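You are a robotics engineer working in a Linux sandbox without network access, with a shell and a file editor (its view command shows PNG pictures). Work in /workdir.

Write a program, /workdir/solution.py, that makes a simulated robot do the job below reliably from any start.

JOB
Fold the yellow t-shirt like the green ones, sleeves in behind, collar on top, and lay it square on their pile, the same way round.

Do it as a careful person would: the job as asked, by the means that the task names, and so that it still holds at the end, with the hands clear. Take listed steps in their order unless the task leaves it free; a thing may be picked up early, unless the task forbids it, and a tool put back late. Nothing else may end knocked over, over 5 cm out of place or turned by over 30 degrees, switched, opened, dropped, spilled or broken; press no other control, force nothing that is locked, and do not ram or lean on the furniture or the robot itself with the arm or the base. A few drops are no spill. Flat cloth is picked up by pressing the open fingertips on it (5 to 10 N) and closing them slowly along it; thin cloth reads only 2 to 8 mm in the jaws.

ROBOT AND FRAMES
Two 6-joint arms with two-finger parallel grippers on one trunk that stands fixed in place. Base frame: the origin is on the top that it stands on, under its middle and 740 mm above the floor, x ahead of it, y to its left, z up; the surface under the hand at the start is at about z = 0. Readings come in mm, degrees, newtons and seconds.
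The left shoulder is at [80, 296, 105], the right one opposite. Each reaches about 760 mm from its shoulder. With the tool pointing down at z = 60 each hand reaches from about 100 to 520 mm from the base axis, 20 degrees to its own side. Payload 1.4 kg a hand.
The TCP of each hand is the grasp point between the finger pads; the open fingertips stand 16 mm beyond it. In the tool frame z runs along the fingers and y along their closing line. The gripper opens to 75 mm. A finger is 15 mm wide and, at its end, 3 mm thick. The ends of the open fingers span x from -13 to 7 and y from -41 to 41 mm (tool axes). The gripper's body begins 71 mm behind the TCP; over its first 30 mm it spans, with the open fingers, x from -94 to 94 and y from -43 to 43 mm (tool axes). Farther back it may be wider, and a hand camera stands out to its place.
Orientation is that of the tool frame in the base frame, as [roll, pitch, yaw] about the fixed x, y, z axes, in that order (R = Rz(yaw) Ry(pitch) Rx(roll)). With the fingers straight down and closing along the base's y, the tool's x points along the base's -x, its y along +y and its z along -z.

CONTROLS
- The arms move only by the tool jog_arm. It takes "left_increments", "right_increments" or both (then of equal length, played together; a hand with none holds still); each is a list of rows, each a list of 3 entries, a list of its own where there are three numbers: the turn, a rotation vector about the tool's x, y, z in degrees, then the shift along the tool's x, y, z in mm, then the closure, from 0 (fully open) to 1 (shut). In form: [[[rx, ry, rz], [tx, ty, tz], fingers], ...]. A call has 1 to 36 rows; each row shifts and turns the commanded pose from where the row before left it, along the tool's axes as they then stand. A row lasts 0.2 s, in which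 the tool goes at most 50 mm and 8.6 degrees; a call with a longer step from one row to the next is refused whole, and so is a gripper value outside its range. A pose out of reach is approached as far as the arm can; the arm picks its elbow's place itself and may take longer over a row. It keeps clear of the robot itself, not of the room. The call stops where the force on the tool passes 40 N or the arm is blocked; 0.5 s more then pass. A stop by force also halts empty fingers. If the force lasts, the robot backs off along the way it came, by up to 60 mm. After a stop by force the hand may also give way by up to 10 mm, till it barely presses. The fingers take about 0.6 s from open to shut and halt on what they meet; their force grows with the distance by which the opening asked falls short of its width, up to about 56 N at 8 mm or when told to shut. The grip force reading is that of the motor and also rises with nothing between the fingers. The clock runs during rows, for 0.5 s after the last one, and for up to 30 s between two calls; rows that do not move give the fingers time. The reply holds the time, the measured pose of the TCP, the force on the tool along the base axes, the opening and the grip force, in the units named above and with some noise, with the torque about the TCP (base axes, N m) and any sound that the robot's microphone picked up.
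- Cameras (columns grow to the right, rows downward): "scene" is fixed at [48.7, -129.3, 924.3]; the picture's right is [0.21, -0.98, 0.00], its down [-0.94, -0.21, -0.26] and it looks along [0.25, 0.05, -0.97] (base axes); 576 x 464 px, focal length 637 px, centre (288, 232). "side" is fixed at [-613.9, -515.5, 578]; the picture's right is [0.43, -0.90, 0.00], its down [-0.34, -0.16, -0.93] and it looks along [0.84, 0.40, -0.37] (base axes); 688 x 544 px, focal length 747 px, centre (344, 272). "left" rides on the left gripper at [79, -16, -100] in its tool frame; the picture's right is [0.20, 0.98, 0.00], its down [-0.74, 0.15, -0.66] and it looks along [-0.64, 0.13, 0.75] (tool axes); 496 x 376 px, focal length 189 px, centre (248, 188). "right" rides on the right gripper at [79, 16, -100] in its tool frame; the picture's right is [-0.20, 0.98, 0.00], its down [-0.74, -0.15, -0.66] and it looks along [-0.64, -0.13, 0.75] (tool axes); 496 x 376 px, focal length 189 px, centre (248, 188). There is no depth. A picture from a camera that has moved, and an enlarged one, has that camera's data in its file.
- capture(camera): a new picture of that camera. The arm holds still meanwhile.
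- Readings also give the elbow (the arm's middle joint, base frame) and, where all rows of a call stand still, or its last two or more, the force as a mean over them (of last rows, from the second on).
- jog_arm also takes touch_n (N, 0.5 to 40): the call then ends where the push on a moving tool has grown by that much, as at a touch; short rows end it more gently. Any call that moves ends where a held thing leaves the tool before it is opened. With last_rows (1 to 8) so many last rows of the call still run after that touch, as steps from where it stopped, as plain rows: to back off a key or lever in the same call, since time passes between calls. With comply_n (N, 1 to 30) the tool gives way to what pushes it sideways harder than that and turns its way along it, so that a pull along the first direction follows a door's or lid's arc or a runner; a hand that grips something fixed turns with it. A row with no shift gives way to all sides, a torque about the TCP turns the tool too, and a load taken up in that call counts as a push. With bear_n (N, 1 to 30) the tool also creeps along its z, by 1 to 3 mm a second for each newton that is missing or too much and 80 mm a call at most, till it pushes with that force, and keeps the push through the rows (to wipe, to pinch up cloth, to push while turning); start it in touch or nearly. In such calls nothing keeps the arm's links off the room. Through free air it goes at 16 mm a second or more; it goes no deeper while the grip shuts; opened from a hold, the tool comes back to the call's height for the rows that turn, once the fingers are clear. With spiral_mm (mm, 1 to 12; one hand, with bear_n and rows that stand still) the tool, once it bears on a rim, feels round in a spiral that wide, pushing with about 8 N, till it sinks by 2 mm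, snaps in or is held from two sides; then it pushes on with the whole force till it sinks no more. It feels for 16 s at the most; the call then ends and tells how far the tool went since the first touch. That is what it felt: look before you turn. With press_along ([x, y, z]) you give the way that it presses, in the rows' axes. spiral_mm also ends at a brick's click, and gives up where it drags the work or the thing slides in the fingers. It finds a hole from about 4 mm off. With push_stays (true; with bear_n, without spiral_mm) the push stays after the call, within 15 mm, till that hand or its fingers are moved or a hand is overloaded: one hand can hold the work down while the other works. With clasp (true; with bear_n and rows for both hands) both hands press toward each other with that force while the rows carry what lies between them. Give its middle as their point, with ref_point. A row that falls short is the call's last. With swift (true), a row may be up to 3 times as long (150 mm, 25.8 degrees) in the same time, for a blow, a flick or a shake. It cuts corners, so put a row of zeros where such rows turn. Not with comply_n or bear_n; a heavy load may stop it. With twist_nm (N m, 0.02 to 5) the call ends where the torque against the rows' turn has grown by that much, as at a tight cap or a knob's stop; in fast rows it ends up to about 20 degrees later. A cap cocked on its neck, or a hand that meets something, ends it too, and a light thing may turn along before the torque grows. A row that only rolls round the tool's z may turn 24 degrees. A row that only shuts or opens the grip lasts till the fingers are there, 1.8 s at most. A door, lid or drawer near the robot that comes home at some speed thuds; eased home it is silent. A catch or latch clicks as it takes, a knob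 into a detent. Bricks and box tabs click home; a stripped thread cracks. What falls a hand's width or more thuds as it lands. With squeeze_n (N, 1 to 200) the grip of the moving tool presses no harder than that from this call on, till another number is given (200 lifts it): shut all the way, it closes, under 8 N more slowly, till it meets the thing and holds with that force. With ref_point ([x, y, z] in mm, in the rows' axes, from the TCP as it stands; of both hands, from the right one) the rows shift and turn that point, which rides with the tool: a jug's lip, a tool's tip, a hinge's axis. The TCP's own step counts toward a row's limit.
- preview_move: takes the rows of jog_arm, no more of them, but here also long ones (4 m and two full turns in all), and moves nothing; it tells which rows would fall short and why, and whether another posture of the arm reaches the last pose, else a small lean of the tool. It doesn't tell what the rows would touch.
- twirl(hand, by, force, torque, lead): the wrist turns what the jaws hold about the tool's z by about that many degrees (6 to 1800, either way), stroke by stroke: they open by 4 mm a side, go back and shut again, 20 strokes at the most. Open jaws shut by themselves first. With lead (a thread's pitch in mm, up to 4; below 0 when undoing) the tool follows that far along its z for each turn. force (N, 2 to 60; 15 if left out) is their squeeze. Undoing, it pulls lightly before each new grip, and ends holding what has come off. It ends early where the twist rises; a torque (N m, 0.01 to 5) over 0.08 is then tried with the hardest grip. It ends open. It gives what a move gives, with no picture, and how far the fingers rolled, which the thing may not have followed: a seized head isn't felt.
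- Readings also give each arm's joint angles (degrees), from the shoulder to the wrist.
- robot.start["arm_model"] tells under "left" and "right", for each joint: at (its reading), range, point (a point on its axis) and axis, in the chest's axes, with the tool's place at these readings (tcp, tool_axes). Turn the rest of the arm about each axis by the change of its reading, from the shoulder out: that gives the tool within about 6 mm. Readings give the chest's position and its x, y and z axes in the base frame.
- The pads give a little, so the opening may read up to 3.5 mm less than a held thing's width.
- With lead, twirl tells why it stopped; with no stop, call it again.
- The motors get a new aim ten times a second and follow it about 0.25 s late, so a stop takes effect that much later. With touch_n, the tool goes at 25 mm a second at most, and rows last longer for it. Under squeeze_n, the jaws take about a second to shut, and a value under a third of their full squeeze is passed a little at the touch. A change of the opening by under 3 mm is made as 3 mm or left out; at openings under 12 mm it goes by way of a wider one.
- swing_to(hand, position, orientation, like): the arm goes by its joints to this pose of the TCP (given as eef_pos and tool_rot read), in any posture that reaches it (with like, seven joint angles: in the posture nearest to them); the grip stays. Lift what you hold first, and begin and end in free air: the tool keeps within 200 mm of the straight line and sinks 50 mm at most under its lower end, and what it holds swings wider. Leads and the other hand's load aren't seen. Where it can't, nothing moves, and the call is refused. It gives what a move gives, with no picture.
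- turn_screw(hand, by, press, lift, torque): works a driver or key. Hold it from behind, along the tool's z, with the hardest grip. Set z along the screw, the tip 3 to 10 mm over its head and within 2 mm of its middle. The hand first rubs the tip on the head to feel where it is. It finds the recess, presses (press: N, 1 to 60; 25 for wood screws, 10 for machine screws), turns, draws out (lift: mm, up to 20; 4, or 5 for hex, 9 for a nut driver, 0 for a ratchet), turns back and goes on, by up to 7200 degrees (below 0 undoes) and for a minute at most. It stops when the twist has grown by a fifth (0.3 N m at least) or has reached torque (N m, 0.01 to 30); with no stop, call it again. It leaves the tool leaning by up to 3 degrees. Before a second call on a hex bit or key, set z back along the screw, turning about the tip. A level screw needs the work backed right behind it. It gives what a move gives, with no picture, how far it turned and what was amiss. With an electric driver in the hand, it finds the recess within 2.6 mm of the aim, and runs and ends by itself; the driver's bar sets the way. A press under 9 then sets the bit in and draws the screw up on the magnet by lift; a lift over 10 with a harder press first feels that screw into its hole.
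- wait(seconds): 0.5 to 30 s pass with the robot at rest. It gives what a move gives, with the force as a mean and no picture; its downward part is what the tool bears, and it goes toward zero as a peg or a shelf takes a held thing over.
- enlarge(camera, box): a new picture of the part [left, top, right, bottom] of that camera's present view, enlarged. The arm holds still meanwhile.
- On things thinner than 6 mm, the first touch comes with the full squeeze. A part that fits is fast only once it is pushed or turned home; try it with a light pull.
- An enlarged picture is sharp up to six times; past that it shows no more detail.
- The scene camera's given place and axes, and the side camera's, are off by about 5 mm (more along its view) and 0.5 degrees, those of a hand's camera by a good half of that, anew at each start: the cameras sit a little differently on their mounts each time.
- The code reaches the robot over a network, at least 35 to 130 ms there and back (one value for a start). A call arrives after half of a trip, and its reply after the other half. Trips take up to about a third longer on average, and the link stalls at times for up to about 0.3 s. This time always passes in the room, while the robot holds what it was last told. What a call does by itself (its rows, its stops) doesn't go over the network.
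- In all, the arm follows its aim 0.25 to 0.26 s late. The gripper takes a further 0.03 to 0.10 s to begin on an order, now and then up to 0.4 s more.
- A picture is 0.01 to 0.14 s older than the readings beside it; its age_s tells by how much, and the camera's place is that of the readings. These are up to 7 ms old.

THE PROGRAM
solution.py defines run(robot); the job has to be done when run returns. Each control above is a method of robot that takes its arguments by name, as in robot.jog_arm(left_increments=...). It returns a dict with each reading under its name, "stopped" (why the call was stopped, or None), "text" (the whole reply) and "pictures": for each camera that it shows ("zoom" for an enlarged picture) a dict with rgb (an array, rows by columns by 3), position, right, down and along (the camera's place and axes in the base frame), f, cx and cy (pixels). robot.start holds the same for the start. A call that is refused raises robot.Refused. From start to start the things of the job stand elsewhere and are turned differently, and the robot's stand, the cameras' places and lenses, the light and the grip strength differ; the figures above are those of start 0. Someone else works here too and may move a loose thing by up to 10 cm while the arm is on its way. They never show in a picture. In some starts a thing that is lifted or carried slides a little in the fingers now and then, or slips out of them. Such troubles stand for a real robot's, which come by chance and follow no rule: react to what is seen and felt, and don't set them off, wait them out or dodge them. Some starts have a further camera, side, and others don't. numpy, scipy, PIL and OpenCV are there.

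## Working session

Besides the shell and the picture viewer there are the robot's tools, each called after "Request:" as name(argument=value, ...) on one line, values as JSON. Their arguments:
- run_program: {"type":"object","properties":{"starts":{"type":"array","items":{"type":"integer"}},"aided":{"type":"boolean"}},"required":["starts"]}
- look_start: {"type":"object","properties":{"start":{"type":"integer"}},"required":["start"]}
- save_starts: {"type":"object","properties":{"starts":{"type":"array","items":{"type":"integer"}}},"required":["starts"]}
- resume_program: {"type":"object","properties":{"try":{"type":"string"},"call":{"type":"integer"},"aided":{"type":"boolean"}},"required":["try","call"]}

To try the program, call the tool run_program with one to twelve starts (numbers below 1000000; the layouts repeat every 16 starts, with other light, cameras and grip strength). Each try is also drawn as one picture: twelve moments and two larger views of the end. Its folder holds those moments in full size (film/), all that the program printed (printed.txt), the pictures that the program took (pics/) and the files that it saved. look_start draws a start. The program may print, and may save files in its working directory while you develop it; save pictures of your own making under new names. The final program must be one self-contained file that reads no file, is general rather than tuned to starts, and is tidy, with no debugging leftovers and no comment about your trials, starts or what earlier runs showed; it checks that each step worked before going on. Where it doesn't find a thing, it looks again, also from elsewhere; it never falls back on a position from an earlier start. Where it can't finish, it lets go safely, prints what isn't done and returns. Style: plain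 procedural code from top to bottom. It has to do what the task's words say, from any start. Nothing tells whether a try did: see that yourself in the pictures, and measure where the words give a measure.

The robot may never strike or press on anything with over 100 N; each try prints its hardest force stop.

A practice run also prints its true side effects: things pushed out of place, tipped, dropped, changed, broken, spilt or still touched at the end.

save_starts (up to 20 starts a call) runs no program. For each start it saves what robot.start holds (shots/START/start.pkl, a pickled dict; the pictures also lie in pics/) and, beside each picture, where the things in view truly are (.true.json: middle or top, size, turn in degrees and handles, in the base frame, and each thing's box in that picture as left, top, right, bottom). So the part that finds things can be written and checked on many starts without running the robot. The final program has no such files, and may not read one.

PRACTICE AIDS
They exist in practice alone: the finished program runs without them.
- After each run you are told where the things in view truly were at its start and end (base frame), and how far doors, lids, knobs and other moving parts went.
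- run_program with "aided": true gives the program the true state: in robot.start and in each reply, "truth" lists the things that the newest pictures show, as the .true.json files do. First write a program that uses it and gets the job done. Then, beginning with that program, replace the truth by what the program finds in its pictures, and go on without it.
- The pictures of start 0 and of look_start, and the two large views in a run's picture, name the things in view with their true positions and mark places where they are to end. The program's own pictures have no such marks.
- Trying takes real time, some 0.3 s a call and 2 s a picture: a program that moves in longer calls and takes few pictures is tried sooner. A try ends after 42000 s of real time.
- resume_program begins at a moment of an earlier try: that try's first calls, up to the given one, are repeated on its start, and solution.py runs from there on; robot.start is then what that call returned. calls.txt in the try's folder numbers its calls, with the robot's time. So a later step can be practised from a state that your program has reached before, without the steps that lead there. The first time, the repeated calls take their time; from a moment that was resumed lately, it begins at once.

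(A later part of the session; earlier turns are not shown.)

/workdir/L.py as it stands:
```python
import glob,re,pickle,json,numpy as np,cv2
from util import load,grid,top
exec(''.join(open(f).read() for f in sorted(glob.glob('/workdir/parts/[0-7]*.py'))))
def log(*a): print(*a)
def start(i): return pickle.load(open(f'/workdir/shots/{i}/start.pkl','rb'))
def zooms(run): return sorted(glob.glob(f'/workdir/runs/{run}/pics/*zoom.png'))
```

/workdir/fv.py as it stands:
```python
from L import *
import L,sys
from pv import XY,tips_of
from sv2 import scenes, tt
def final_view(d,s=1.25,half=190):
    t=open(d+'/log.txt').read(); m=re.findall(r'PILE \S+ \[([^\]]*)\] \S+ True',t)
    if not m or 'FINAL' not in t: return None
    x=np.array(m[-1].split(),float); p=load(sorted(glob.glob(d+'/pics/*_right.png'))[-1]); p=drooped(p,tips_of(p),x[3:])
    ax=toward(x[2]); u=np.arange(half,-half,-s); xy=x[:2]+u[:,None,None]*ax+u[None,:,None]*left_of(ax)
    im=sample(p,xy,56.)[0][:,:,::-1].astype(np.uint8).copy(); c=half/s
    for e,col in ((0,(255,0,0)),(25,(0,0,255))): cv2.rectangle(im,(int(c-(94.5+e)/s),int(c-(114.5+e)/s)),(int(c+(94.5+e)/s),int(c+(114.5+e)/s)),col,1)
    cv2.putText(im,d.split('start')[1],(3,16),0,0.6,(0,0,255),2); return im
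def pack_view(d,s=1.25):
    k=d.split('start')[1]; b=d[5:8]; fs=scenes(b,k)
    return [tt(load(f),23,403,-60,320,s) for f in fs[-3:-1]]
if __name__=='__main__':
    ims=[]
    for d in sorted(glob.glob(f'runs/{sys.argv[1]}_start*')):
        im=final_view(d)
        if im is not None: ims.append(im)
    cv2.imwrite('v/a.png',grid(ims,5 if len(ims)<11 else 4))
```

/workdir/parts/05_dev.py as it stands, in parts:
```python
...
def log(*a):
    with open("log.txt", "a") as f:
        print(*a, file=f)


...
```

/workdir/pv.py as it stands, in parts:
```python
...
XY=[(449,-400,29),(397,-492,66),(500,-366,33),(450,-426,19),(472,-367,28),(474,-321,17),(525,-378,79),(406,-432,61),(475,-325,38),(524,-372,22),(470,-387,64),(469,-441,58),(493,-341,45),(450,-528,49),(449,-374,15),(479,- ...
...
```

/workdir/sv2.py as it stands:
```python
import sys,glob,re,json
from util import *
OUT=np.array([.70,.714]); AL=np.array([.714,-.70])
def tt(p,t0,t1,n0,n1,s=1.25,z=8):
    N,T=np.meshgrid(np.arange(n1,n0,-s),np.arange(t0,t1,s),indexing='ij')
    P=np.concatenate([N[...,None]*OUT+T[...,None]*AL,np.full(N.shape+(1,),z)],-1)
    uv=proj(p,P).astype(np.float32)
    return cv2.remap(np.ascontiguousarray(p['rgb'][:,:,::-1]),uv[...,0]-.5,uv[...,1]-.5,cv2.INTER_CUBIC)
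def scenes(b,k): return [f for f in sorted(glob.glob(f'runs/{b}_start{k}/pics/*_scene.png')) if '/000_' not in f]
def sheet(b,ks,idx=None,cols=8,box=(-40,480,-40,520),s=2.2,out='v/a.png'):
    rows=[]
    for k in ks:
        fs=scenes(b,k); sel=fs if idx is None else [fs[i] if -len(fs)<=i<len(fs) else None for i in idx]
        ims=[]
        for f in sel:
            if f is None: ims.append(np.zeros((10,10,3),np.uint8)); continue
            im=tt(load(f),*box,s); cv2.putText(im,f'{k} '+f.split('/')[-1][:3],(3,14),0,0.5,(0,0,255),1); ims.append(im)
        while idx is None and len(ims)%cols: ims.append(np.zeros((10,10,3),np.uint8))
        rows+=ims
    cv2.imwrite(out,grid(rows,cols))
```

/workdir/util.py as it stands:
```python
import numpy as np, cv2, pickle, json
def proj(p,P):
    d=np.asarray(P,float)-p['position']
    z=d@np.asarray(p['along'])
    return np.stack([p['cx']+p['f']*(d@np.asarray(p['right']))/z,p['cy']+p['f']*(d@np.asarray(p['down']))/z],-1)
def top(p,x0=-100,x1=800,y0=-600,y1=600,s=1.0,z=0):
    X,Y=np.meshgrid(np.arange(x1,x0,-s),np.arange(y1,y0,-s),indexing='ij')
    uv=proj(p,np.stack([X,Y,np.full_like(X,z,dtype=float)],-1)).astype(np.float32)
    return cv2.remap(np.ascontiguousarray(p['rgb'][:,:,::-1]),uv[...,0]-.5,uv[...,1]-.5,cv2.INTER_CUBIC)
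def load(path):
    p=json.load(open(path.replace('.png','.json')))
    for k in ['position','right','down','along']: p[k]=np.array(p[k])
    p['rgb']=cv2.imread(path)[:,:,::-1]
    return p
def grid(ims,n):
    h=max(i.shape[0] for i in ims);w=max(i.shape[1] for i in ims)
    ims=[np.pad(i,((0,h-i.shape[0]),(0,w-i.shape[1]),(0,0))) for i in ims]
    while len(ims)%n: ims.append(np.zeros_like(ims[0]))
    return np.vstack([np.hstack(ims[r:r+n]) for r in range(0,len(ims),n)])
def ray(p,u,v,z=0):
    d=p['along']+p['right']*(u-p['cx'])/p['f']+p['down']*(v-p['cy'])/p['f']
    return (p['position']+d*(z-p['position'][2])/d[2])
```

```bash
cd /workdir && python - <<'E'
from sv2 import *
ims=[]
for k in (32,33,34,35,38,39,40,42,43):
    fs=scenes('019',k)
    for f in fs[-2:]:
        im=tt(load(f),60,760,-220,340,1.7,z=20); cv2.putText(im,f'{k} '+f.split('/')[-1][:3],(3,14),0,0.5,(0,0,255),1); ims.append(im)
cv2.imwrite('v/a.png',grid(ims,4))
E
for k in 32 33 34 35 38 39 40 42 43; do echo == $k; grep -A14 -E "^PILE" runs/019_start$k/log.txt | grep -E "PILE|TURN" | cut -c1-200 | tail -3;  grep -A1 -E "turned" runs/019_start$k/log.txt | cut -c1-200; tail -5 runs/019_start$k/log.txt | grep -E "truth|FINAL"| cut -c1-200; done
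```

```text
== 32
PILE 126.8 [ 473.3 -392.2   28.4    0.1   -3.7   15.3] 1.8 True
TURN 120.0 28 0 [[603, -171, 286, 87, 0, 21], [667, -288, 286, 62, 13, 62], [409, -277, 66, 58, 20, 3], [473, -393, 76, 12, 17, 52]]
  turned 141.6 l [408,-276,82,58,18,4] e[-1,1,16] gap 2.5 r [467,-390,71,9,17,53] e[-5,3,-5] gap 5.0
   truth [[[515,-238,8],[594,-365,6],[520,-341,60],[492,-224,11]],[605,-275,2],0.25,90,[[471,-409,45],[634,-350,4],[554,-188,4],[392,-282,51]]]
   truth [[[464,-279,46],[554,-430,48],[450,-435,59],[437,-279,42]],[556,-358,43],0.3,83,[[389,-513,63],[583,-442,49],[504,-268,63],[324,-364,55]]]
FINAL [ 1. 15.] -7 [232. 226.]
== 33
PILE 132.4 [ 401.1 -491.8   68.4   -0.6    0.3   15.3] 1.6 True
PILE 135.6 [ 399.  -498.1   67.8   -0.8    0.3   18.9] 2.0 True
TURN 220.0 68 0 [[390, -138, 292, 54, 0, -30], [490, -179, 292, 40, 15, 21], [304, -348, 66, 57, 13, -48], [404, -389, 76, -2, 20, 9]]
  turned 152.9 l [299,-341,75,56,12,-47] e[-5,7,9] gap 1.5 r [402,-384,87,-1,21,8] e[-2,4,11] gap 2.7
   truth [[[284,-242,9],[458,-308,1],[424,-213,10],[343,-226,6]],[508,-184,2],0.33,100,[[279,-268,3],[387,-406,70],[558,-254,4],[404,-136,16]]]
   truth [[[239,-431,2],[430,-453,52],[397,-377,47],[278,-394,7]],[488,-383,37],0.36,82,[[266,-528,33],[392,-611,65],[532,-389,51],[353,-343,27]]]
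FINAL [20. 41.] -7 [257. 246.]
== 34
PILE 119.2 [ 513.6 -361.8   29.9   -0.1   -1.8    9.9] 1.4 True
TURN 120.0 30 0 [[631, -127, 288, 86, -2, 24], [705, -256, 288, 68, 9, 64], [437, -239, 66, 56, 20, 7], [511, -367, 76, 16, 12, 54]]
  turned 135.7 l [433,-238,81,56,18,8] e[-4,0,15] gap 2.2 r [509,-362,69,13,12,55] e[-2,5,-7] gap 4.0
   truth [[[529,-196,5],[632,-343,27],[611,-320,49],[521,-204,16]],[641,-226,2],0.26,87,[[503,-367,47],[674,-319,12],[594,-152,7],[425,-236,69]]]
   truth [[[482,-261,53],[588,-406,43],[551,-407,58],[473,-274,57]],[592,-312,44],0.3,84,[[438,-486,64],[623,-406,43],[539,-235,54],[360,-340,56]]]
FINAL [-8. 15.] -8 [237. 220.]
== 35
PILE 129.1 [ 452.9 -434.5   17.4   -0.6   -1.    18.4] 3.3 True
TURN 200.0 17 0 [[658, -130, 291, 93, 0, 37], [703, -274, 291, 65, 5, 74], [453, -233, 66, 58, 19, 20], [499, -376, 76, 18, 9, 63]]
  turned 143.9 l [448,-232,76,57,17,21] e[-5,1,10] gap 3.1 r [485,-376,73,14,9,65] e[-14,1,-3] gap 2.3
   truth [[[560,-206,5],[553,-345,2],[563,-361,12],[579,-207,1]],[667,-300,2],0.3,78,[[479,-390,51],[660,-380,4],[649,-190,21],[427,-233,35]]]
   truth [[[453,-302,27],[500,-394,43],[517,-431,47],[471,-292,13]],[576,-429,38],0.35,88,[[367,-531,74],[593,-481,38],[518,-278,31],[328,-355,45]]]
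FINAL [ 3. 25.] -5 [227. 247.]
== 38
PILE 144.7 [ 530.6 -376.1   80.9    0.3    2.3    8.5] 1.7 True
TURN 200.0 81 0 [[385, -60, 298, 45, 0, -37], [537, -84, 298, 54, 13, 16], [348, -289, 66, 46, 11, -55], [501, -314, 76, 9, 20, 8]]
  turned 161.7 l [346,-286,79,46,10,-53] e[-3,4,13] gap 1.7 r [498,-315,86,9,19,6] e[-3,-1,10] gap 5.9
   truth [[[345,-165,7],[580,-237,1],[502,-219,4],[343,-149,31]],[505,-106,2],0.34,97,[[337,-295,36],[510,-325,62],[561,-110,2],[407,-76,17]]]
   truth [[[406,-348,12],[642,-348,20],[562,-348,43],[385,-370,25]],[575,-272,47],0.38,83,[[445,-493,58],[624,-511,52],[651,-298,26],[445,-271,39]]]
FINAL [-11.  14.] 7 [254. 253.]
== 39
PILE 114.0 [ 411.5 -439.3   62.    -1.1    1.2   10.4] 1.7 True
PILE 117.2 [ 422.4 -434.7   60.7    0.8   -0.9    6.5] 2.6 True
TURN 180.0 61 1 [[393, -112, 288, 51, 0, -22], [526, -187, 288, 44, 17, 40], [283, -306, 66, 47, 15, -42], [417, -381, 76, 6, 19, 18]]
  turned 132.1 l [282,-302,78,46,14,-41] e[-2,4,12] gap 3.3 r [414,-381,81,5,18,18] e[-3,0,5] gap 3.0
   truth [[[347,-235,3],[478,-300,2],[447,-263,9],[354,-228,1]],[455,-192,2],0.29,93,[[266,-322,55],[414,-393,64],[544,-286,8],[376,-153,8]]]
   truth [[[358,-342,46],[514,-398,43],[467,-397,54],[365,-338,47]],[490,-343,40],0.34,80,[[274,-480,55],[422,-567,60],[555,-437,1],[409,-293,56]]]
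FINAL [3. 7.] -1 [230. 224.]
== 40
PILE 151.7 [ 486.3 -316.8   35.5    0.8    3.9  -11. ] 1.3 True
TURN 60.0 36 4 [[566, -123, 300, 75, 0, 16], [651, -242, 300, 61, 13, 61], [375, -259, 66, 52, 20, -6], [460, -379, 76, 14, 14, 47]]
  turned 168.7 l [368,-254,76,51,18,-4] e[-6,6,10] gap 3.6 r [452,-375,67,10,14,49] e[-8,4,-9] gap 5.6
   truth [[[487,-235,49],[525,-276,44],[564,-299,43],[468,-209,21]],[533,-189,2],0.25,87,[[460,-373,60],[619,-260,35],[509,-142,10],[351,-264,44]]]
   truth [[[477,-243,46],[497,-321,43],[549,-328,43],[444,-220,22]],[538,-213,21],0.29,85,[[429,-442,59],[602,-309,44],[486,-174,17],[326,-328,57]]]
FINAL [-7. 28.] 2 [239. 196.]
== 42
PILE 116.9 [ 474.4 -391.2   65.4   -1.2    2.3   11.5] 1.5 True
TURN 160.0 65 0 [[429, -92, 289, 51, 0, -22], [562, -153, 289, 52, 10, 24], [335, -296, 66, 50, 15, -42], [468, -357, 76, 6, 19, 17]]
  turned 131.5 l [333,-287,68,48,14,-40] e[-3,9,2] gap 4.5 r [462,-351,81,5,19,18] e[-7,6,5] gap 3.0
   truth [[[406,-207,3],[535,-272,2],[504,-249,9],[479,-214,7]],[482,-158,2],0.28,88,[[320,-326,28],[470,-360,57],[593,-243,4],[395,-139,7]]]
   truth [[[404,-309,46],[560,-351,43],[523,-352,50],[501,-331,48]],[508,-288,43],0.34,78,[[339,-468,52],[500,-516,48],[613,-354,39],[404,-264,45]]]
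FINAL [-11.  11.] 4 [246. 227.]
== 43
PILE 142.5 [ 487.7 -444.7   61.2    0.2   -1.4   16.4] 2.2 True
PILE 146.0 [ 477.9 -434.    60.5    1.7   -2.2   22.5] 1.5 True
TURN 200.0 60 1 [[470, -97, 290, 57, 0, -14], [584, -162, 290, 54, 14, 28], [359, -293, 66, 52, 17, -35], [473, -358, 76, 8, 19, 23]]
  turned 161.0 l [356,-291,80,51,15,-34] e[-3,2,14] gap 7.3 r [470,-352,72,6,20,24] e[-4,6,-4] gap 4.2
   truth [[[402,-234,5],[546,-313,1],[538,-335,31],[425,-238,1]],[527,-193,2],0.27,85,[[326,-325,38],[469,-377,59],[601,-261,5],[437,-155,9]]]
   truth [[[402,-349,46],[559,-396,43],[553,-428,51],[424,-361,44]],[545,-352,43],0.32,84,[[347,-497,52],[491,-572,66],[612,-414,39],[437,-306,55]]]
FINAL [ 4. 10.] 0 [228. 227.]
```

View /workdir/v/a.png

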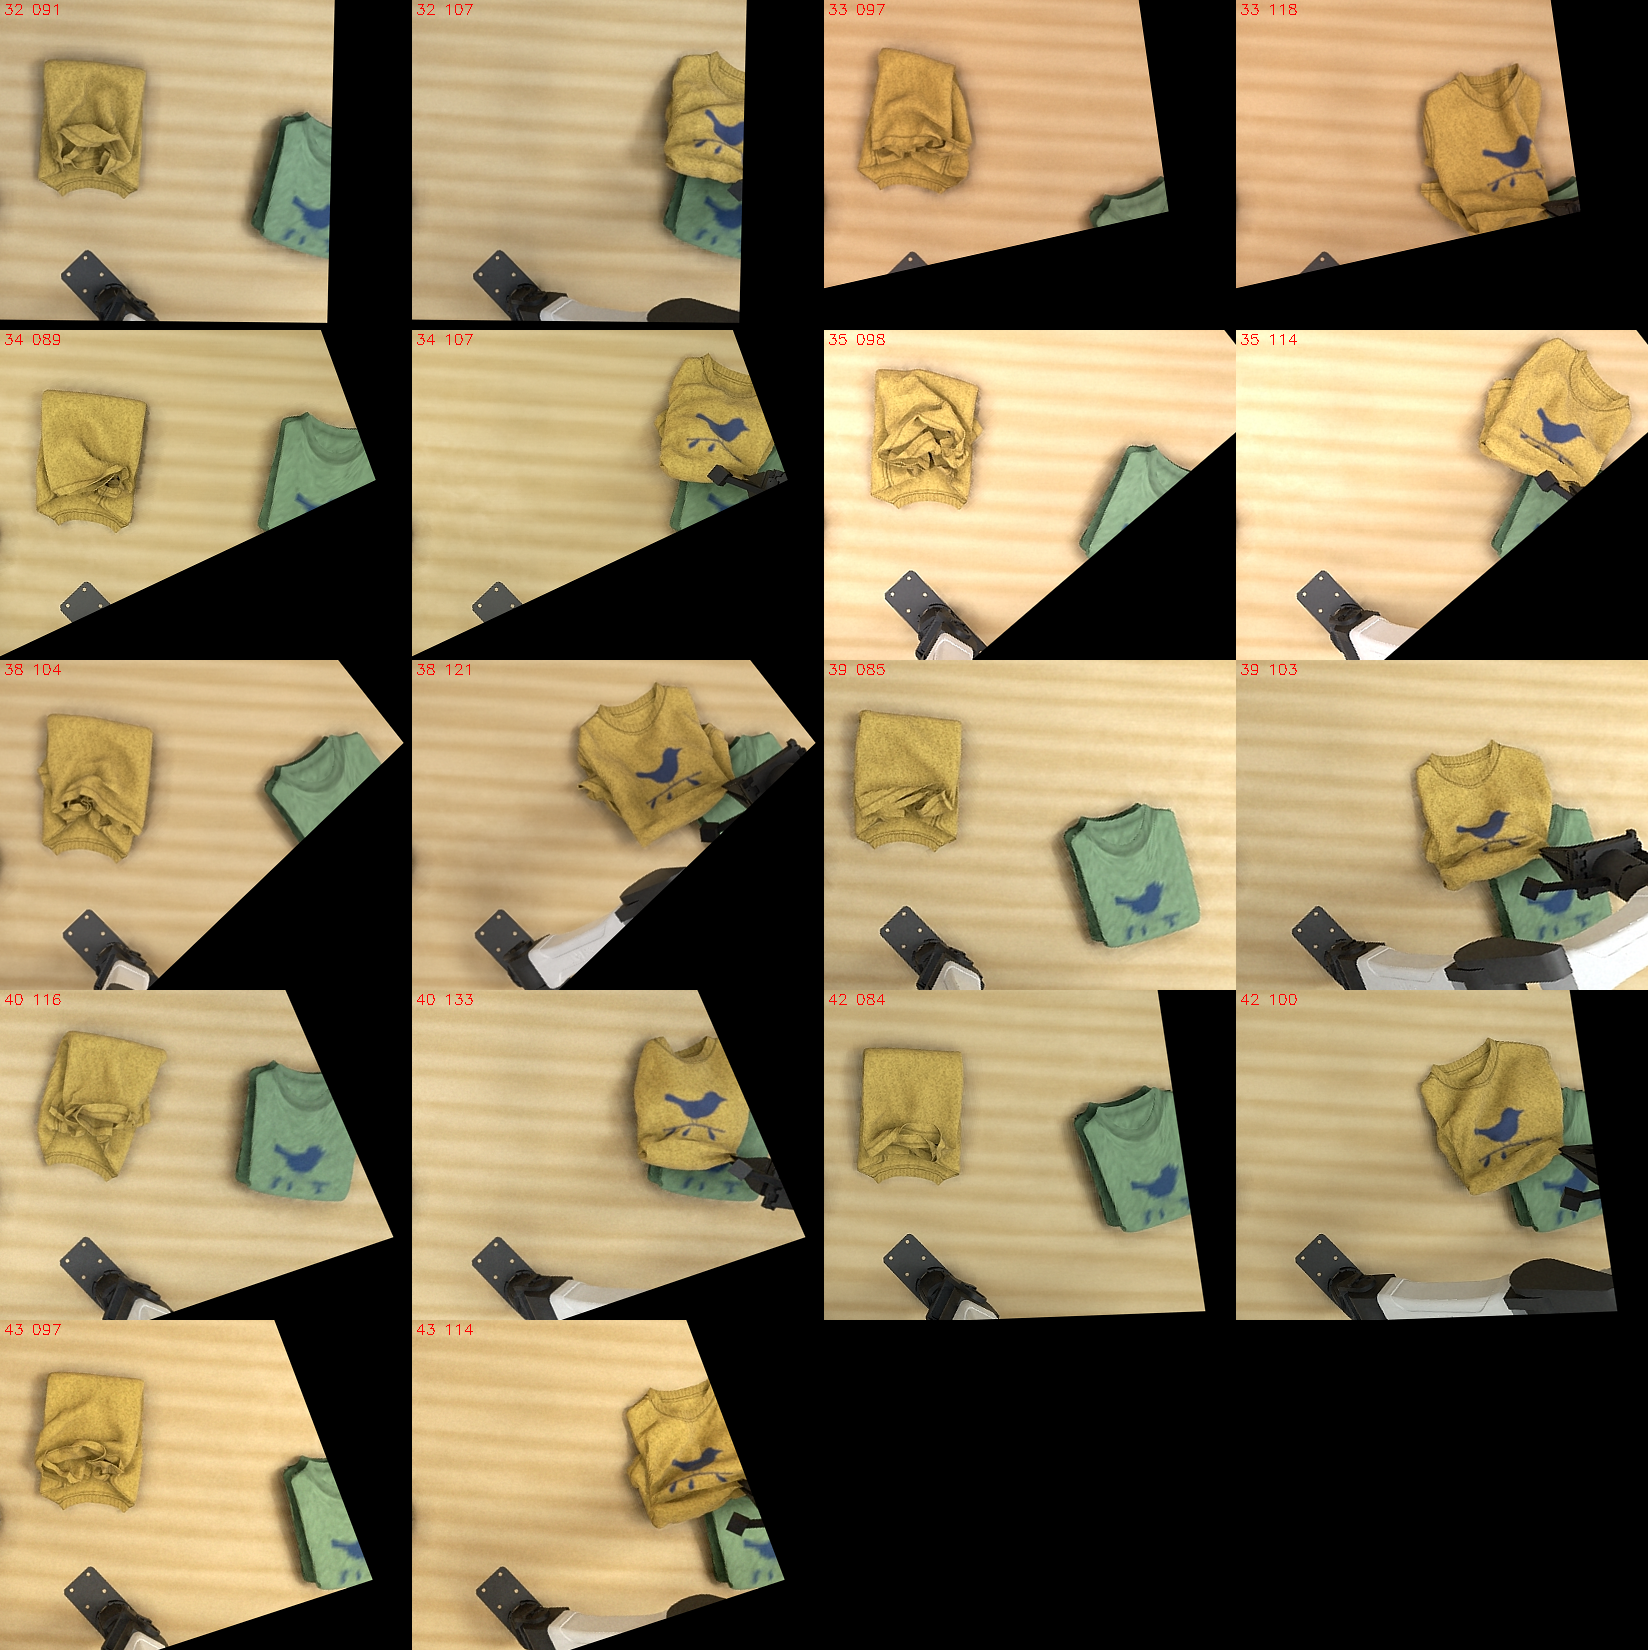

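```bash
cd /workdir && python - <<'E'
import sys,runpy
sys.argv=['fv','019']; runpy.run_path('fv.py',run_name='__main__')
E
cat runs/019_start32/printed.txt | head -30; cat pv.py
```

```text
The t-shirt lies folded on the pile.
from L import *
import L
XY=[(449,-400,29),(397,-492,66),(500,-366,33),(450,-426,19),(472,-367,28),(474,-321,17),(525,-378,79),(406,-432,61),(475,-325,38),(524,-372,22),(470,-387,64),(469,-441,58),(493,-341,45),(450,-528,49),(449,-374,15),(479,-364,50)]
def tips_of(p):
    R=np.array([p['right'],p['down'],p['along']]); lens=np.array([[-0.20,0.98,0.],[-0.74,-0.15,-0.66],[-0.64,-0.13,0.75]])
    return np.array(p['position'])+R.T@lens@(FINGERTIPS-[79,16,-100])
def views(pat):
  for d in sorted(glob.glob(pat)):
    t=open(d+'/log.txt').read(); n=t.count('PILE'); c=0
    for q in sorted(glob.glob(d+'/pics/*_right.png'))[1:]:
        p=load(q)
        if p['position'][2]>300 and p['position'][1]<-100 and c<n:
            c+=1; yield d,XY[int(d.split('start')[1])%16],p
```

View /workdir/v/a.png

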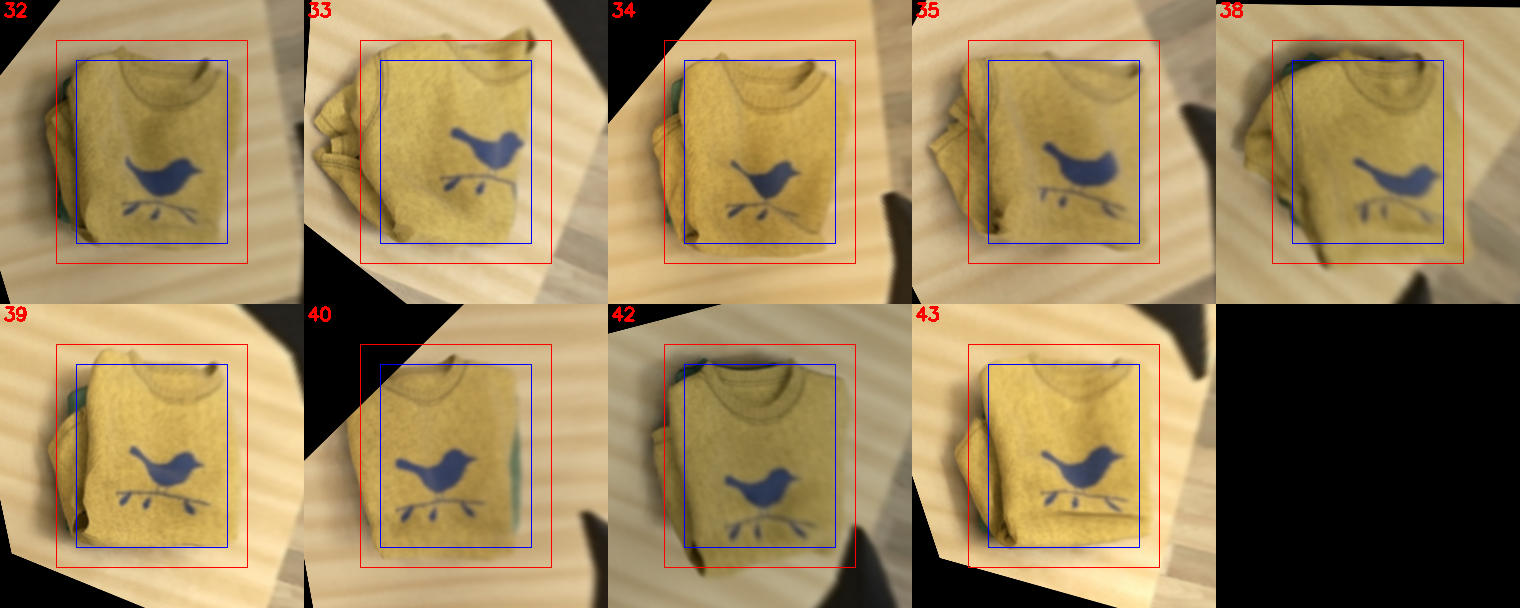

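View /workdir/runs/019_start32/film.png

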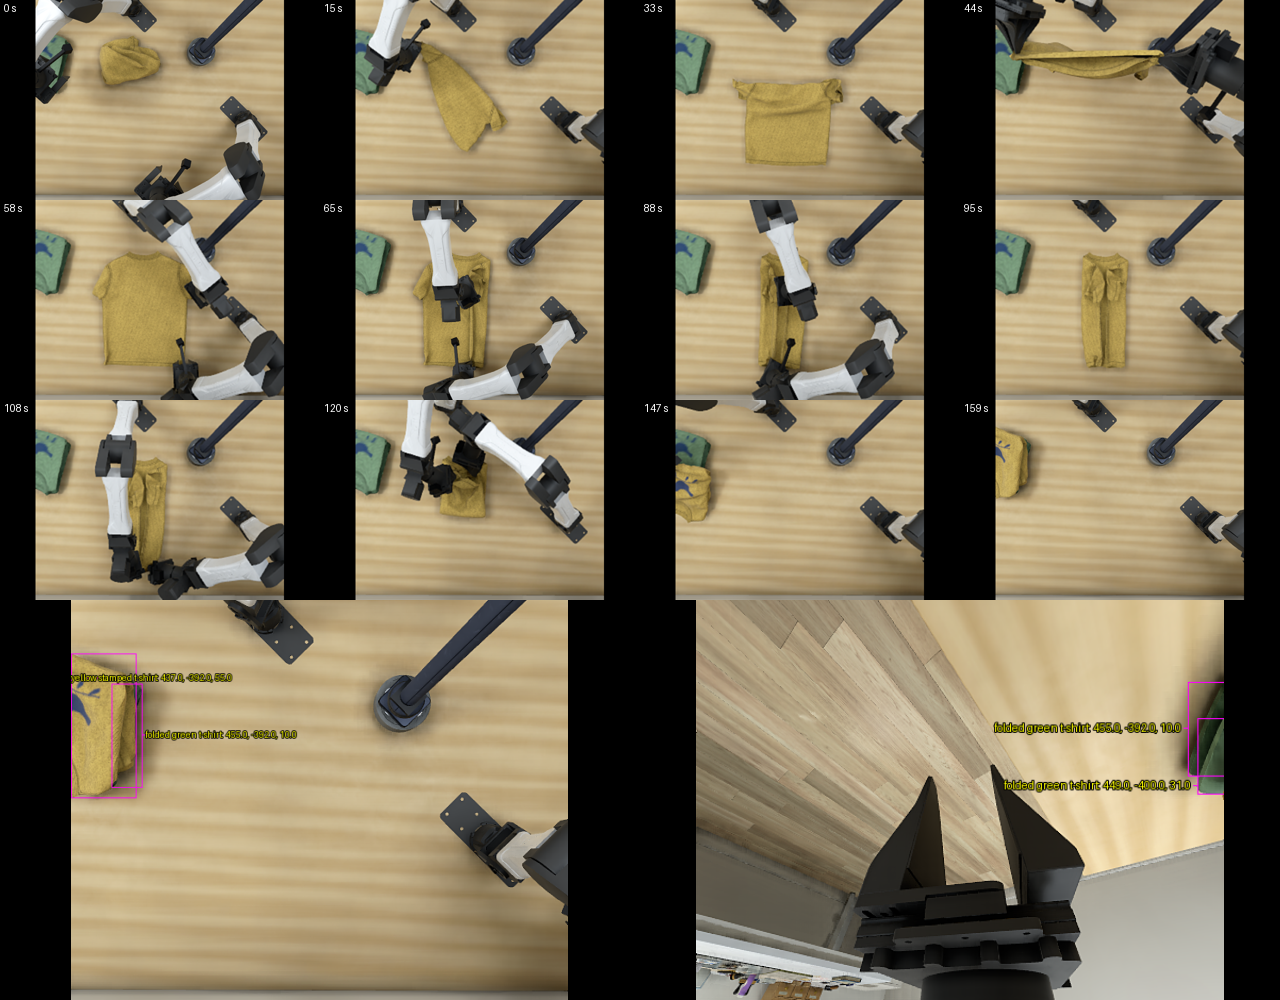

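```bash
cd /workdir && python - <<'E'
import re,json,numpy as np
from pv import XY
for k in (32,33,34,35,38,39,40,42,43):
    L=open(f'runs/019_start{k}/log.txt').read().split('\n'); x,y,h=XY[k%16]
    a=np.array([np.cos(np.radians(h)),np.sin(np.radians(h))]); F=np.array([a,[-a[1],a[0]]])
    i=[j for j,l in enumerate(L) if 'turned' in l][0]
    tr=[json.loads(l.split('truth')[1]) for l in L[i:] if 'truth' in l]
    for t in tr:
        loc=lambda p:[*(F@(np.array(p[:2])-[x,y])).round().astype(int).tolist(),p[2]]
        print(k,'own',[loc(p) for p in t[0]],'neck',loc(t[1]),'top',t[3],'cor',[loc(p)[:2] for p in t[4]])
E
cat exp.py | head -50; ls runs/019_start39/film; grep -n "" runs/019_start39/calls.txt | sed -n 80,112p | cut -c1-120
```

```text
32 own [[136, 110, 8], [144, -40, 6], [91, 17, 60], [123, 133, 11]] neck [197, 34, 2] top 90 cor [[15, -19], [186, -46], [195, 135], [7, 131]]
32 own [[72, 99, 46], [77, -77, 48], [-16, -31, 59], [48, 112, 42]] neck [114, -15, 43] top 83 cor [[-107, -70], [97, -102], [112, 89], [-92, 92]]
33 own [[182, 205, 9], [193, 19, 1], [266, 89, 10], [221, 158, 6]] neck [327, 24, 2] top 100 cor [[157, 199], [74, 44], [283, -50], [328, 138]]
33 own [[-9, 169, 2], [49, -14, 52], [105, 47, 47], [41, 149, 7]] neck [137, -39, 37] top 82 cor [[-86, 105], [-111, -44], [149, -81], [118, 101]]
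34 own [[117, 127, 5], [123, -53, 27], [118, -22, 49], [106, 124, 16]] neck [195, 41, 2] top 87 cor [[2, -2], [172, -55], [195, 128], [8, 150]]
34 own [[42, 98, 53], [52, -81, 43], [20, -62, 58], [27, 92, 57]] neck [107, -5, 44] top 84 cor [[-117, -67], [81, -101], [104, 89], [-103, 98]]
35 own [[176, 172, 5], [124, 43, 2], [128, 25, 12], [193, 165, 1]] neck [246, 48, 2] top 78 cor [[39, 25], [214, -25], [265, 158], [41, 190]]
35 own [[43, 116, 27], [58, 14, 43], [62, -27, 47], [63, 120, 13]] neck [118, -44, 38] top 88 cor [[-113, -72], [117, -99], [112, 118], [-92, 107]]
38 own [[175, 217, 7], [149, -27, 1], [152, 53, 4], [190, 222, 31]] neck [263, 72, 2] top 97 cor [[46, 200], [49, 25], [270, 16], [274, 173]]
38 own [[7, 123, 12], [52, -109, 20], [37, -31, 43], [-19, 139, 25]] neck [114, -29, 47] top 83 cor [[-128, 57], [-112, -123], [103, -108], [90, 99]]
39 own [[144, 147, 3], [150, 1, 2], [168, 46, 9], [153, 144, 1]] neck [234, 73, 2] top 93 cor [[28, 176], [38, 12], [195, -50], [229, 162]]
39 own [[55, 86, 46], [82, -78, 43], [60, -36, 54], [62, 81, 47]] neck [119, -30, 40] top 80 cor [[-106, 92], [-110, -79], [68, -133], [123, 65]]
40 own [[65, 64, 49], [70, 8, 44], [86, -34, 43], [66, 96, 21]] neck [129, 71, 2] top 87 cor [[-41, -29], [153, -37], [139, 123], [-60, 124]]
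40 own [[52, 63, 46], [20, -10, 43], [56, -48, 43], [40, 102, 22]] neck [119, 49, 21] top 85 cor [[-108, -64], [110, -66], [102, 112], [-119, 89]]
42 own [[134, 136, 3], [132, -8, 2], [139, 30, 9], [159, 68, 7]] neck [211, 90, 2] top 88 cor [[-11, 162], [24, 12], [183, -47], [190, 176]]
42 own [[41, 94, 46], [72, -65, 43], [55, -32, 50], [64, -3, 48]] neck [106, 9, 43] top 78 cor [[-130, 82], [-103, -84], [92, -114], [82, 113]]
43 own [[140, 167, 5], [149, 3, 1], [126, -2, 31], [149, 145, 1]] neck [241, 82, 2] top 85 cor [[23, 183], [54, 34], [223, -17], [226, 179]]
43 own [[43, 106, 46], [86, -52, 43], [56, -64, 51], [44, 81, 44]] neck [116, -17, 43] top 84 cor [[-112, 74], [-99, -88], [99, -107], [98, 99]]
def H(h,xy,z): return held_at(h,xy,z)
def take(robot,wishes,shirt=None,tries=2,deeper=None,**k):
    z=k.pop('z',0.0); taken={}
    for attempt in range(tries):
        grips=grips_for(wishes,z)
        if grips is None: raise Unfinished('no grip %s'%wishes)
        if attempt==0: first=dict(grips)
        todo={h:(g if attempt==0 else changed(first[h],first[h][:2]+(deeper[h] if deeper else 0))) for h,g in grips.items() if not holds(h)}
        if attempt:
            move(robot,{h:[changed(aim[h],z=aim[h][2]+45,closure=opening(30))] for h in todo})
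        t=pinch(robot,todo,shirt,**{**k,**({'clear':30} if attempt else {})})
        for h in todo: taken[h]=changed(todo[h],measured(h)[:2],closure=1.0)
        if t: return taken
    raise Unfinished('empty')
def side_fold(robot,shirt,body,s,half=101.0):
    hem,axis=body['hem'],body['axis']; out=s*left_of(axis); P=shirt['points']
    stations=np.arange(280.0,365.0,5.0)
    e=np.abs(edges_along(P,hem,axis,stations)[:,int(s>0)])
    k=np.nanargmax(e+0.3*stations)
    u0=abs(edges_along(P,hem,axis,[25.0])[0,int(s>0)])
    v0=edges_along(P,hem,-left_of(axis),[-s*(u0-20)])[0,0]
    sh=hem+axis*stations[k]+out*(e[k]-16)
    if s<0:
        wishes={'left':(hem+axis*(v0+18)+out*(u0-16),heading(out),15,None),'right':(sh,heading(out),15,None)}
        sweep={'left':-out,'right':-out}
    else:
        wishes={'left':(hem+axis*(v0+13)+out*(u0-13),heading(out-axis)+90,15,None),'right':(sh,heading(out),15,None)}
        sweep={'right':-out}
    g=take(robot,wishes,shirt,sweep=sweep,deeper={'left':(axis-out)*8,'right':-out*10})
    routes={}
    for h in g:
        u=(wishes[h][0]-hem)@out; end=wishes[h][0]+offset[h]+out*2*(half-u)
        routes[h]=arc(h,g[h],end,12.0,0.4)
        for i,p in enumerate(routes[h]):
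            R=Rot.from_rotvec(np.array([*left_of(-out),0])*30*i/6,degrees=True).as_matrix()
            routes[h][i]=pose_of(h,p[:3],R@axes_of(h,p)[0],1.0)
    move(robot,routes,speed=130)
    let_go(robot,g,away={h:-out*18 for h in g},gap=20)
def half_fold(robot,shirt,body,length=228):
    hem,axis=body['hem'],body['axis']; c=left_of(axis); P=shirt['points']
    e=edges_along(P,hem,axis,[25.0])[0]; wishes={}; line=body['length']-length
    mid=np.nanmean(edges_along(P,hem,axis,np.arange(300,380,10)))
    for hand,u in (('left',e[0]+14),('right',e[1]-14)):
        v0=edges_along(P,hem,-c,[-u])[0,0]+14
        wishes[hand]=(hem+axis*v0+c*u,heading(axis),90,hem+axis*(2*line-v0)+c*(u-e.mean()+mid))
    g=take(robot,wishes,shirt,deeper={'left':(axis+c)*8,'right':(axis-c)*8})
    move(robot,leaned_apart({h:arc(h,g[h],wishes[h][3]+offset[h],26.0,0.36) for h in g}),speed=170); show('half')
    let_go(robot,g,away={h:axis*15 for h in g},gap=20)
def box(shirt,axis):
    P=shirt['points']; c0=P.mean(0); best=None
00_0s.png
01_15s.png
02_28s.png
03_43s.png
04_59s.png
05_70s.png
06_81s.png
07_90s.png
08_104s.png
09_111s.png
10_132s.png
11_149s.png
80:80 125.5 s jog_arm
81:81 125.8 s preview_move
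82:82 129.4 s jog_arm
83:83 132.1 s jog_arm
84:84 133.4 s jog_arm
85:85 137.4 s jog_arm
86:86 137.4 s capture
87:87 139.2 s jog_arm
88:88 139.2 s capture
89:89 140.6 s jog_arm
90:90 141.5 s jog_arm
91:91 141.6 s capture
92:92 142.9 s jog_arm
93:93 143.9 s jog_arm
94:94 146.3 s jog_arm
95:95 146.3 s capture
96:96 149.2 s jog_arm
```

```bash
cd /workdir && sed -n 50,200p exp.py | cut -c1-220; ls runs | tr '\n' ' '; grep -l -i "collar over\|collar_over\|over_hem\|fold_collar\|shoulder" runs/*/solution.py | wc -l
```

```text
    P=shirt['points']; c0=P.mean(0); best=None
    for a in np.arange(-20,21,1.0):
        d=toward(heading(axis)+a); q=np.stack([(P-c0)@d,(P-c0)@left_of(d)],1); lo,hi=np.percentile(q,[1,99],axis=0)
        if best is None or np.prod(hi-lo)<best[0]: best=(np.prod(hi-lo),d,c0+d*(lo+hi)[0]/2+left_of(d)*(lo+hi)[1]/2,(hi-lo)/0.98)
    log('box',best[2].round(),round(heading(best[1])),best[3].round(),round(shirt['area']/np.prod(best[3]),2))
    return best[2],best[1],best[3]
def job(robot,v):
    move(robot,{'left':[ready('left'),parked('left')],'right':[changed(aim['right'],(250,-250),130)]},speed=300)
    pinch(robot,{'right':G('right',(168,-183),130,45,z=19)},gap=45,press=False)
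    move(robot,{'right':[H('right',(185,-170),120),H('right',(290,-40,),420),H('right',(300,60),510),H('right',(320,190),490),H('right',(250,-275),25)]},speed=260)
    T=truth(robot); look(robot,(300,0),290)
    d=unit(T[3,:2]-aim['right'][:2])
    take(robot,{'left':(T[3,:2]-d*22,heading(d),90,None)},deeper={'left':-d*10})
    tc=210; w=205; far,near,top=440,90,340
    move(robot,{'left':[H('left',tn(tc-w,300),300),H('left',tn(tc-w,far-30),top+40),H('left',tn(tc-w,far),top+20),H('left',tn(tc-w,far),top+20)],'right':[H('right',tn(tc+w,250),300),H('right',tn(tc+w,far-30),top+40),H('r
    move(robot,{h:[H(h,tn(tc-s*w,far-25),top),H(h,tn(tc-s*w+10,near+15),20)] for h,s in SIDE.items()},speed=260)
    let_go(robot,SIDE)
    T=truth(robot); look(robot)
    a,b=sorted(T[:2,:2],key=lambda p:p@TT); e=unit(b-a); f=left_of(e)
    if np.linalg.norm(a-b)<250: raise Unfinished('not open')
    ins=17
    take(robot,{'left':(a+e*ins-f*ins,heading(f),90,None),'right':(b-e*ins-f*ins,heading(f),90,None)},deeper={'left':(e-f)*8,'right':(-e-f)*8})
    w=141
    move(robot,{h:[H(h,aim[h][:2]-N*20,80),H(h,tn(tc-s*w,250),400),H(h,tn(tc-s*w,80),480)] for h,s in SIDE.items()},speed=260,rest=2)
    move(robot,{h:[H(h,tn(tc-s*w,30),450),H(h,tn(tc-s*w,438),12)] for h,s in SIDE.items()},speed=260)
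    let_go(robot,SIDE,away={'left':N*8,'right':N*8})
    shirt=look(robot); body=body_frame(shirt,-N); r=robot.capture(camera='scene'); T=truth(robot)
    off=T[:2,:2].mean(0)-body['hem']; log('scene off',off.round(),body['width'].round(),body['length'].round())
    for h in SIDE: offset[h]=np.clip(off,-15,15)
    for s in (-1,1):
        side_fold(robot,shirt,body,s)
        shirt=look(robot)
    log(np.round(edges_along(shirt['points'],body['hem'],body['axis'],np.arange(20,400,50))).T.tolist())
    half_fold(robot,shirt,body_frame(shirt,-N))
    shirt=look(robot,tn(tc,160),200); c,d,(L,W)=box(shirt,N); truth(robot)
    g=[t for t in robot.start['truth'] if 'green' in t['name'] and t['centre'][2]>20][0]
    pc=np.array(g['centre'][:2]); pd=toward(g['yaw']+90); pl=left_of(pd)
    if v%3!=1:
        xy=c+d*(L/2-(14 if v%3==0 else 18))
        end=pc-pd*(L/2-14)
        ch=[p for _,p in grip_choices('right',xy,heading(d)+(0 if v%3==0 else 90),15) if v%3 or p[5]>0]
        grip=changed(ch[0],closure=1.0)
        if not pinch(robot,{'right':grip},shirt): raise Unfinished('fold grip')
        turn=wrap(heading(pd)-heading(d))
        C=lambda p,z,k:changed(q:=carried('right',grip,p,z,1,turn*k),spin=np.clip(q[5],-110,110))
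        move(robot,{'right':[C(xy,20,0),C(xy-d*50,140,0),C(xy-d*90,L+50,0)]},speed=160,rest=2)
        for cam in ('scene','left'): robot.capture(camera=cam)
        if 'side' in robot.start['pictures']: robot.enlarge(camera='side',box=[150,50,600,400])
        move(robot,{'right':[C(pc+pd*(L/2+25),L+75,1)]},speed=160,rest=3)
        move(robot,{'right':[C(pc+pd*(L/2),L+45,1),C(end,42+22,1)]},speed=160); show('placed',['right'])
        let_go(robot,['right'],away={'right':-pd*12},gap=24)
    else:
        l=left_of(d)
        wishes={h:(c+d*(L/2-14)+l*s*(W/2-15),heading(d),90,tn(tc-s*75,400)) for h,s in SIDE.items()}
        g=take(robot,wishes,shirt,deeper={h:-d*10 for h in SIDE})
        w=W/2-15
        R=lambda pts:leaned_apart({h:[carried(h,g[h],tn(tc-s*w,n),z,1) for n,z in pts] for h,s in SIDE.items()})
        n0=c@N+L/2-14
        move(robot,R([(n0,20),(n0-50,140),(n0-60,L+30),(400,L+40)]),speed=160,rest=3)
        move(robot,R([(385,L),(400-L-10,22)]),speed=160)
        let_go(robot,SIDE,away={h:-N*12 for h in SIDE})
        shirt=look(robot,tn(tc,290),200); c,d,(L,W)=box(shirt,N); truth(robot)
        d0=unit(-d*L-left_of(d)*W); d1=unit(-pd*L-pl*W); reach=np.hypot(L,W)/2-22
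        xy=c+d0*reach; end=pc+d1*reach
        grip=changed(G('right',xy,heading(d0)+90,30),closure=1.0)
        if not pinch(robot,{'right':grip},shirt): raise Unfinished('corner grip')
        from scipy.interpolate import CubicHermiteSpline as CH
        a,b=xy-d0*190,end-d1*190; k=np.linalg.norm(b-a); sp=CH([0,1],[a,b],[d0*k,d1*k]); route=[]
        for s_ in np.linspace(0,1,15)[1:]:
            t=unit(sp(s_,1)); p=sp(s_)+t*190; q=carried('right',grip,p,min(25+300*s_,85,64+150*(1-s_)),1,wrap(heading(t)-heading(d0)))
            route.append(changed(q,spin=np.clip(q[5],-110,110)))
        move(robot,{'right':route},speed=120); show('placed',['right'])
        let_go(robot,['right'],away={'right':d1*12},gap=24)
    truth(robot); look(robot,pc,200)
    view=within_reach('right',[*(pc-unit(pc-foot('right')[:2])*60),200,0,0,0,0])[0]
    move(robot,{'right':[changed(aim['right'],z=200),view]},speed=300); robot.capture(camera='right')
def run(robot):
    last.update(robot.start)
    for h in SIDE: aim[h]=measured(h)
    try: job(robot,variant(robot))
    except Unfinished as e: log('UNFINISHED',str(e)[:150])
002_start5 003_start5 004_start3 004_start5 004_start6 004_start9 005_start5 005_start7 006_start0 006_start1 006_start10 006_start11 006_start2 006_start3 006_start4 006_start5 006_start6 006_start7 006_start8 006_start9 007_start0 007_start1 007_start10 007_start11 007_start2 007_start3 007_start4 007_start5 007_start6 007_start7 007_start8 007_start9 008_start1 008_start10 008_start5 009_start1 009_start10 010_start0 010_start1 010_start10 010_start11 010_start2 010_start3 010_start4 010_start5 010_start6 010_start7 010_start8 010_start9 011_start9 012_start9 013_start9 014_start9 015_start9 016_start0 016_start1 016_start10 016_start11 016_start2 016_start3 016_start4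 016_start5 016_start6 016_start7 016_start8 016_start9 017_start0 017_start1 017_start10 017_start11 017_start2 017_start3 017_start4 017_start5 017_start6 017_start7 017_start8 017_start9 018_start16 018_start17 018_start18 018_start19 018_start20 018_start21 018_start22 018_start23 018_start24 018_start25 018_start26 018_start27 019_start32 019_start33 019_start34 019_start35 019_start36 019_start37 019_start38 019_start39 019_start40 019_start41 019_start42 019_start43 82
```

```bash
cd /workdir && for r in 011 012 013 014 015; do echo == $r; tail -45 runs/${r}_start9/solution.py | grep -n -i "def \|#" | head; tail -4 runs/${r}_start9/log.txt | cut -c1-200; cat runs/${r}_start9/calls.txt | tail -1; done; python - <<'E'
import cv2,numpy as np
ims=[cv2.resize(cv2.imread(f'/workdir/runs/{r}_start9/film.png')[:600],None,fx=0.75,fy=0.75,interpolation=cv2.INTER_AREA) for r in ('011','012','013','014','015')]
ims.append(np.zeros_like(ims[0]))
cv2.imwrite('/workdir/v/a.png',np.vstack([np.hstack(ims[i:i+2]) for i in (0,2,4)]))
E
```

```text
== 011
4:def tn(t,n): return t*TT+n*N
5:def G(hand,xy,closing,leeway=0,**k):
7:def look(robot,xy=None,half=310):
13:def begin(robot):
17:def side_fold(robot,shirt,body,s,across,half=90.0,inset=15.0,roll=0):
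38:def run(robot):
STOP None ["row 2 (row 2: the arm can't take that pose from this posture; short by 15.0 mm and 1.0 deg"] [([581.0, 82.0, 18.0], [-4.4, 2.1, 0.6]), ([409.0, -119.0, 16.0], [0.1, 0.6, 4.6])]
pinch 87.2 l [581.  83.  17.] e[ 0.  1. -2.] fz -1.2 gap 34.4/0.0 r [ 408. -119.   17.] e[-0.  0.  0.] fz 0.6 gap 37.4/0.2
folded 89.8 l [518. 129.  21.] e[ 2. -5.  9.] fz 6.0 gap 3.0/14.1 r [275. -12.  18.] e[-6. -4.  6.] fz 0.5 gap 0.0/40.7
[[-83.0, -82.0, -83.0, -83.0, -84.0, -85.0, -85.0, -83.0], [102.0, 132.0, 145.0, 152.0, 156.0, 181.0, 187.0, 152.0]]
46 94.6 s enlarge
== 012
15:def half_fold(robot,shirt,body,length=222):
35:def run(robot):
pinch 100.9 l [569.  70.  15.] e[17. -8. 40.] fz 12.3 gap 3.0/55.9 r [ 393. -142.    4.] e[-3.  1. 21.] fz 8.2 gap 3.0/55.7
folded 103.8 l [512. 114.  18.] e[-0. -9.  6.] fz -4.6 gap 3.0/55.7 r [263. -19.  25.] e[-1.  1. 13.] fz 4.2 gap 3.0/55.9
[[-73.0, -82.0, -84.0, -86.0, -87.0, -88.0, -87.0, -84.0], [96.0, 91.0, 84.0, 84.0, 84.0, 83.0, 82.0, 76.0]]
{'hem': array([500.49278384, 216.69341588]), 'axis': array([-0.73956072, -0.67308984]), 'width': np.float64(171.91689424682562), 'length': np.float64(431.7619419625747)}
49 109.4 s enlarge
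== 013
6:    log("   hand", hand, shifts[best], fit[best].round(2))  # DEV
11:def tn(t,n): return t*TT+n*N
12:def G(hand,xy,closing,leeway=0,**k):
14:def look(robot,xy=None,half=310):
20:def begin(robot):
24:def run(robot):
   hand left [-16. -16.] 0.98
   hand right [-2. -6.] 0.95
STOP stopped in row 5 (left hand): the held thing left the tool; the commanded pose is now the measured one [] [([161.0, -27.0, 12.0], [-0.1, -1.8, 2.5]), ([248.0, -116.0, 5.0], [-0.3, 0.0, 2.2])]
pinch 121.9 l [161. -27.  12.] e[-0. -0.  0.] fz 1.4 gap 14.4/0.8 r [ 248. -116.    6.] e[0. 0. 0.] fz 2.0 gap 12.6/2.9
61 121.9 s swing_to
== 014
6:    log("   hand", hand, shifts[best], fit[best].round(2))  # DEV
11:def tn(t,n): return t*TT+n*N
12:def G(hand,xy,closing,leeway=0,**k):
14:def look(robot,xy=None,half=310):
20:def begin(robot):
24:def run(robot):
ARMS -10.0
STOP None ['row 4 (row 4: the arm would meet the other arm; short by 8.0 mm and 6.0 degrees)'] [([148.0, -39.0, 12.0], [-1.1, 11.7, -0.3]), ([232.0, -137.0, 8.0], [6.6, 4.2, 0.9])]
half 129.5 l [148. -39.  12.] e[0. 0. 0.] fz -0.2 gap 1.9/37.4 r [ 232. -136.    8.] e[-0.  0. -0.] fz 0.7 gap 3.7/56.2
   truth [[[406,249,28],[520,102,5],[246,-15,25],[187,18,9]],[188,-105,2],0.49,37]
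71 134.7 s capture
== 015
6:    log("   hand", hand, shifts[best], fit[best].round(2))  # DEV
11:def tn(t,n): return t*TT+n*N
12:def G(hand,xy,closing,leeway=0,**k):
14:def look(robot,xy=None,half=310):
20:def begin(robot):
24:def run(robot):
   hand right [-4. -8.] 0.95
pinch 125.7 l [164. -26.  12.] e[-2. -8. 23.] fz 13.4 gap 1.9/51.1 r [ 247. -117.    5.] e[-0.  1. 15.] fz 12.1 gap 6.3/8.2
half 129.8 l [441. 235.  27.] e[-10.  -4.   3.] fz 3.7 gap 1.9/51.4 r [521. 141.  23.] e[-13.  -4.  -1.] fz -2.1 gap 3.7/55.8
   truth [[[420,267,29],[524,121,1],[497,206,6],[445,244,15]],[475,165,33],0.22,57]
64 135.6 s capture
```

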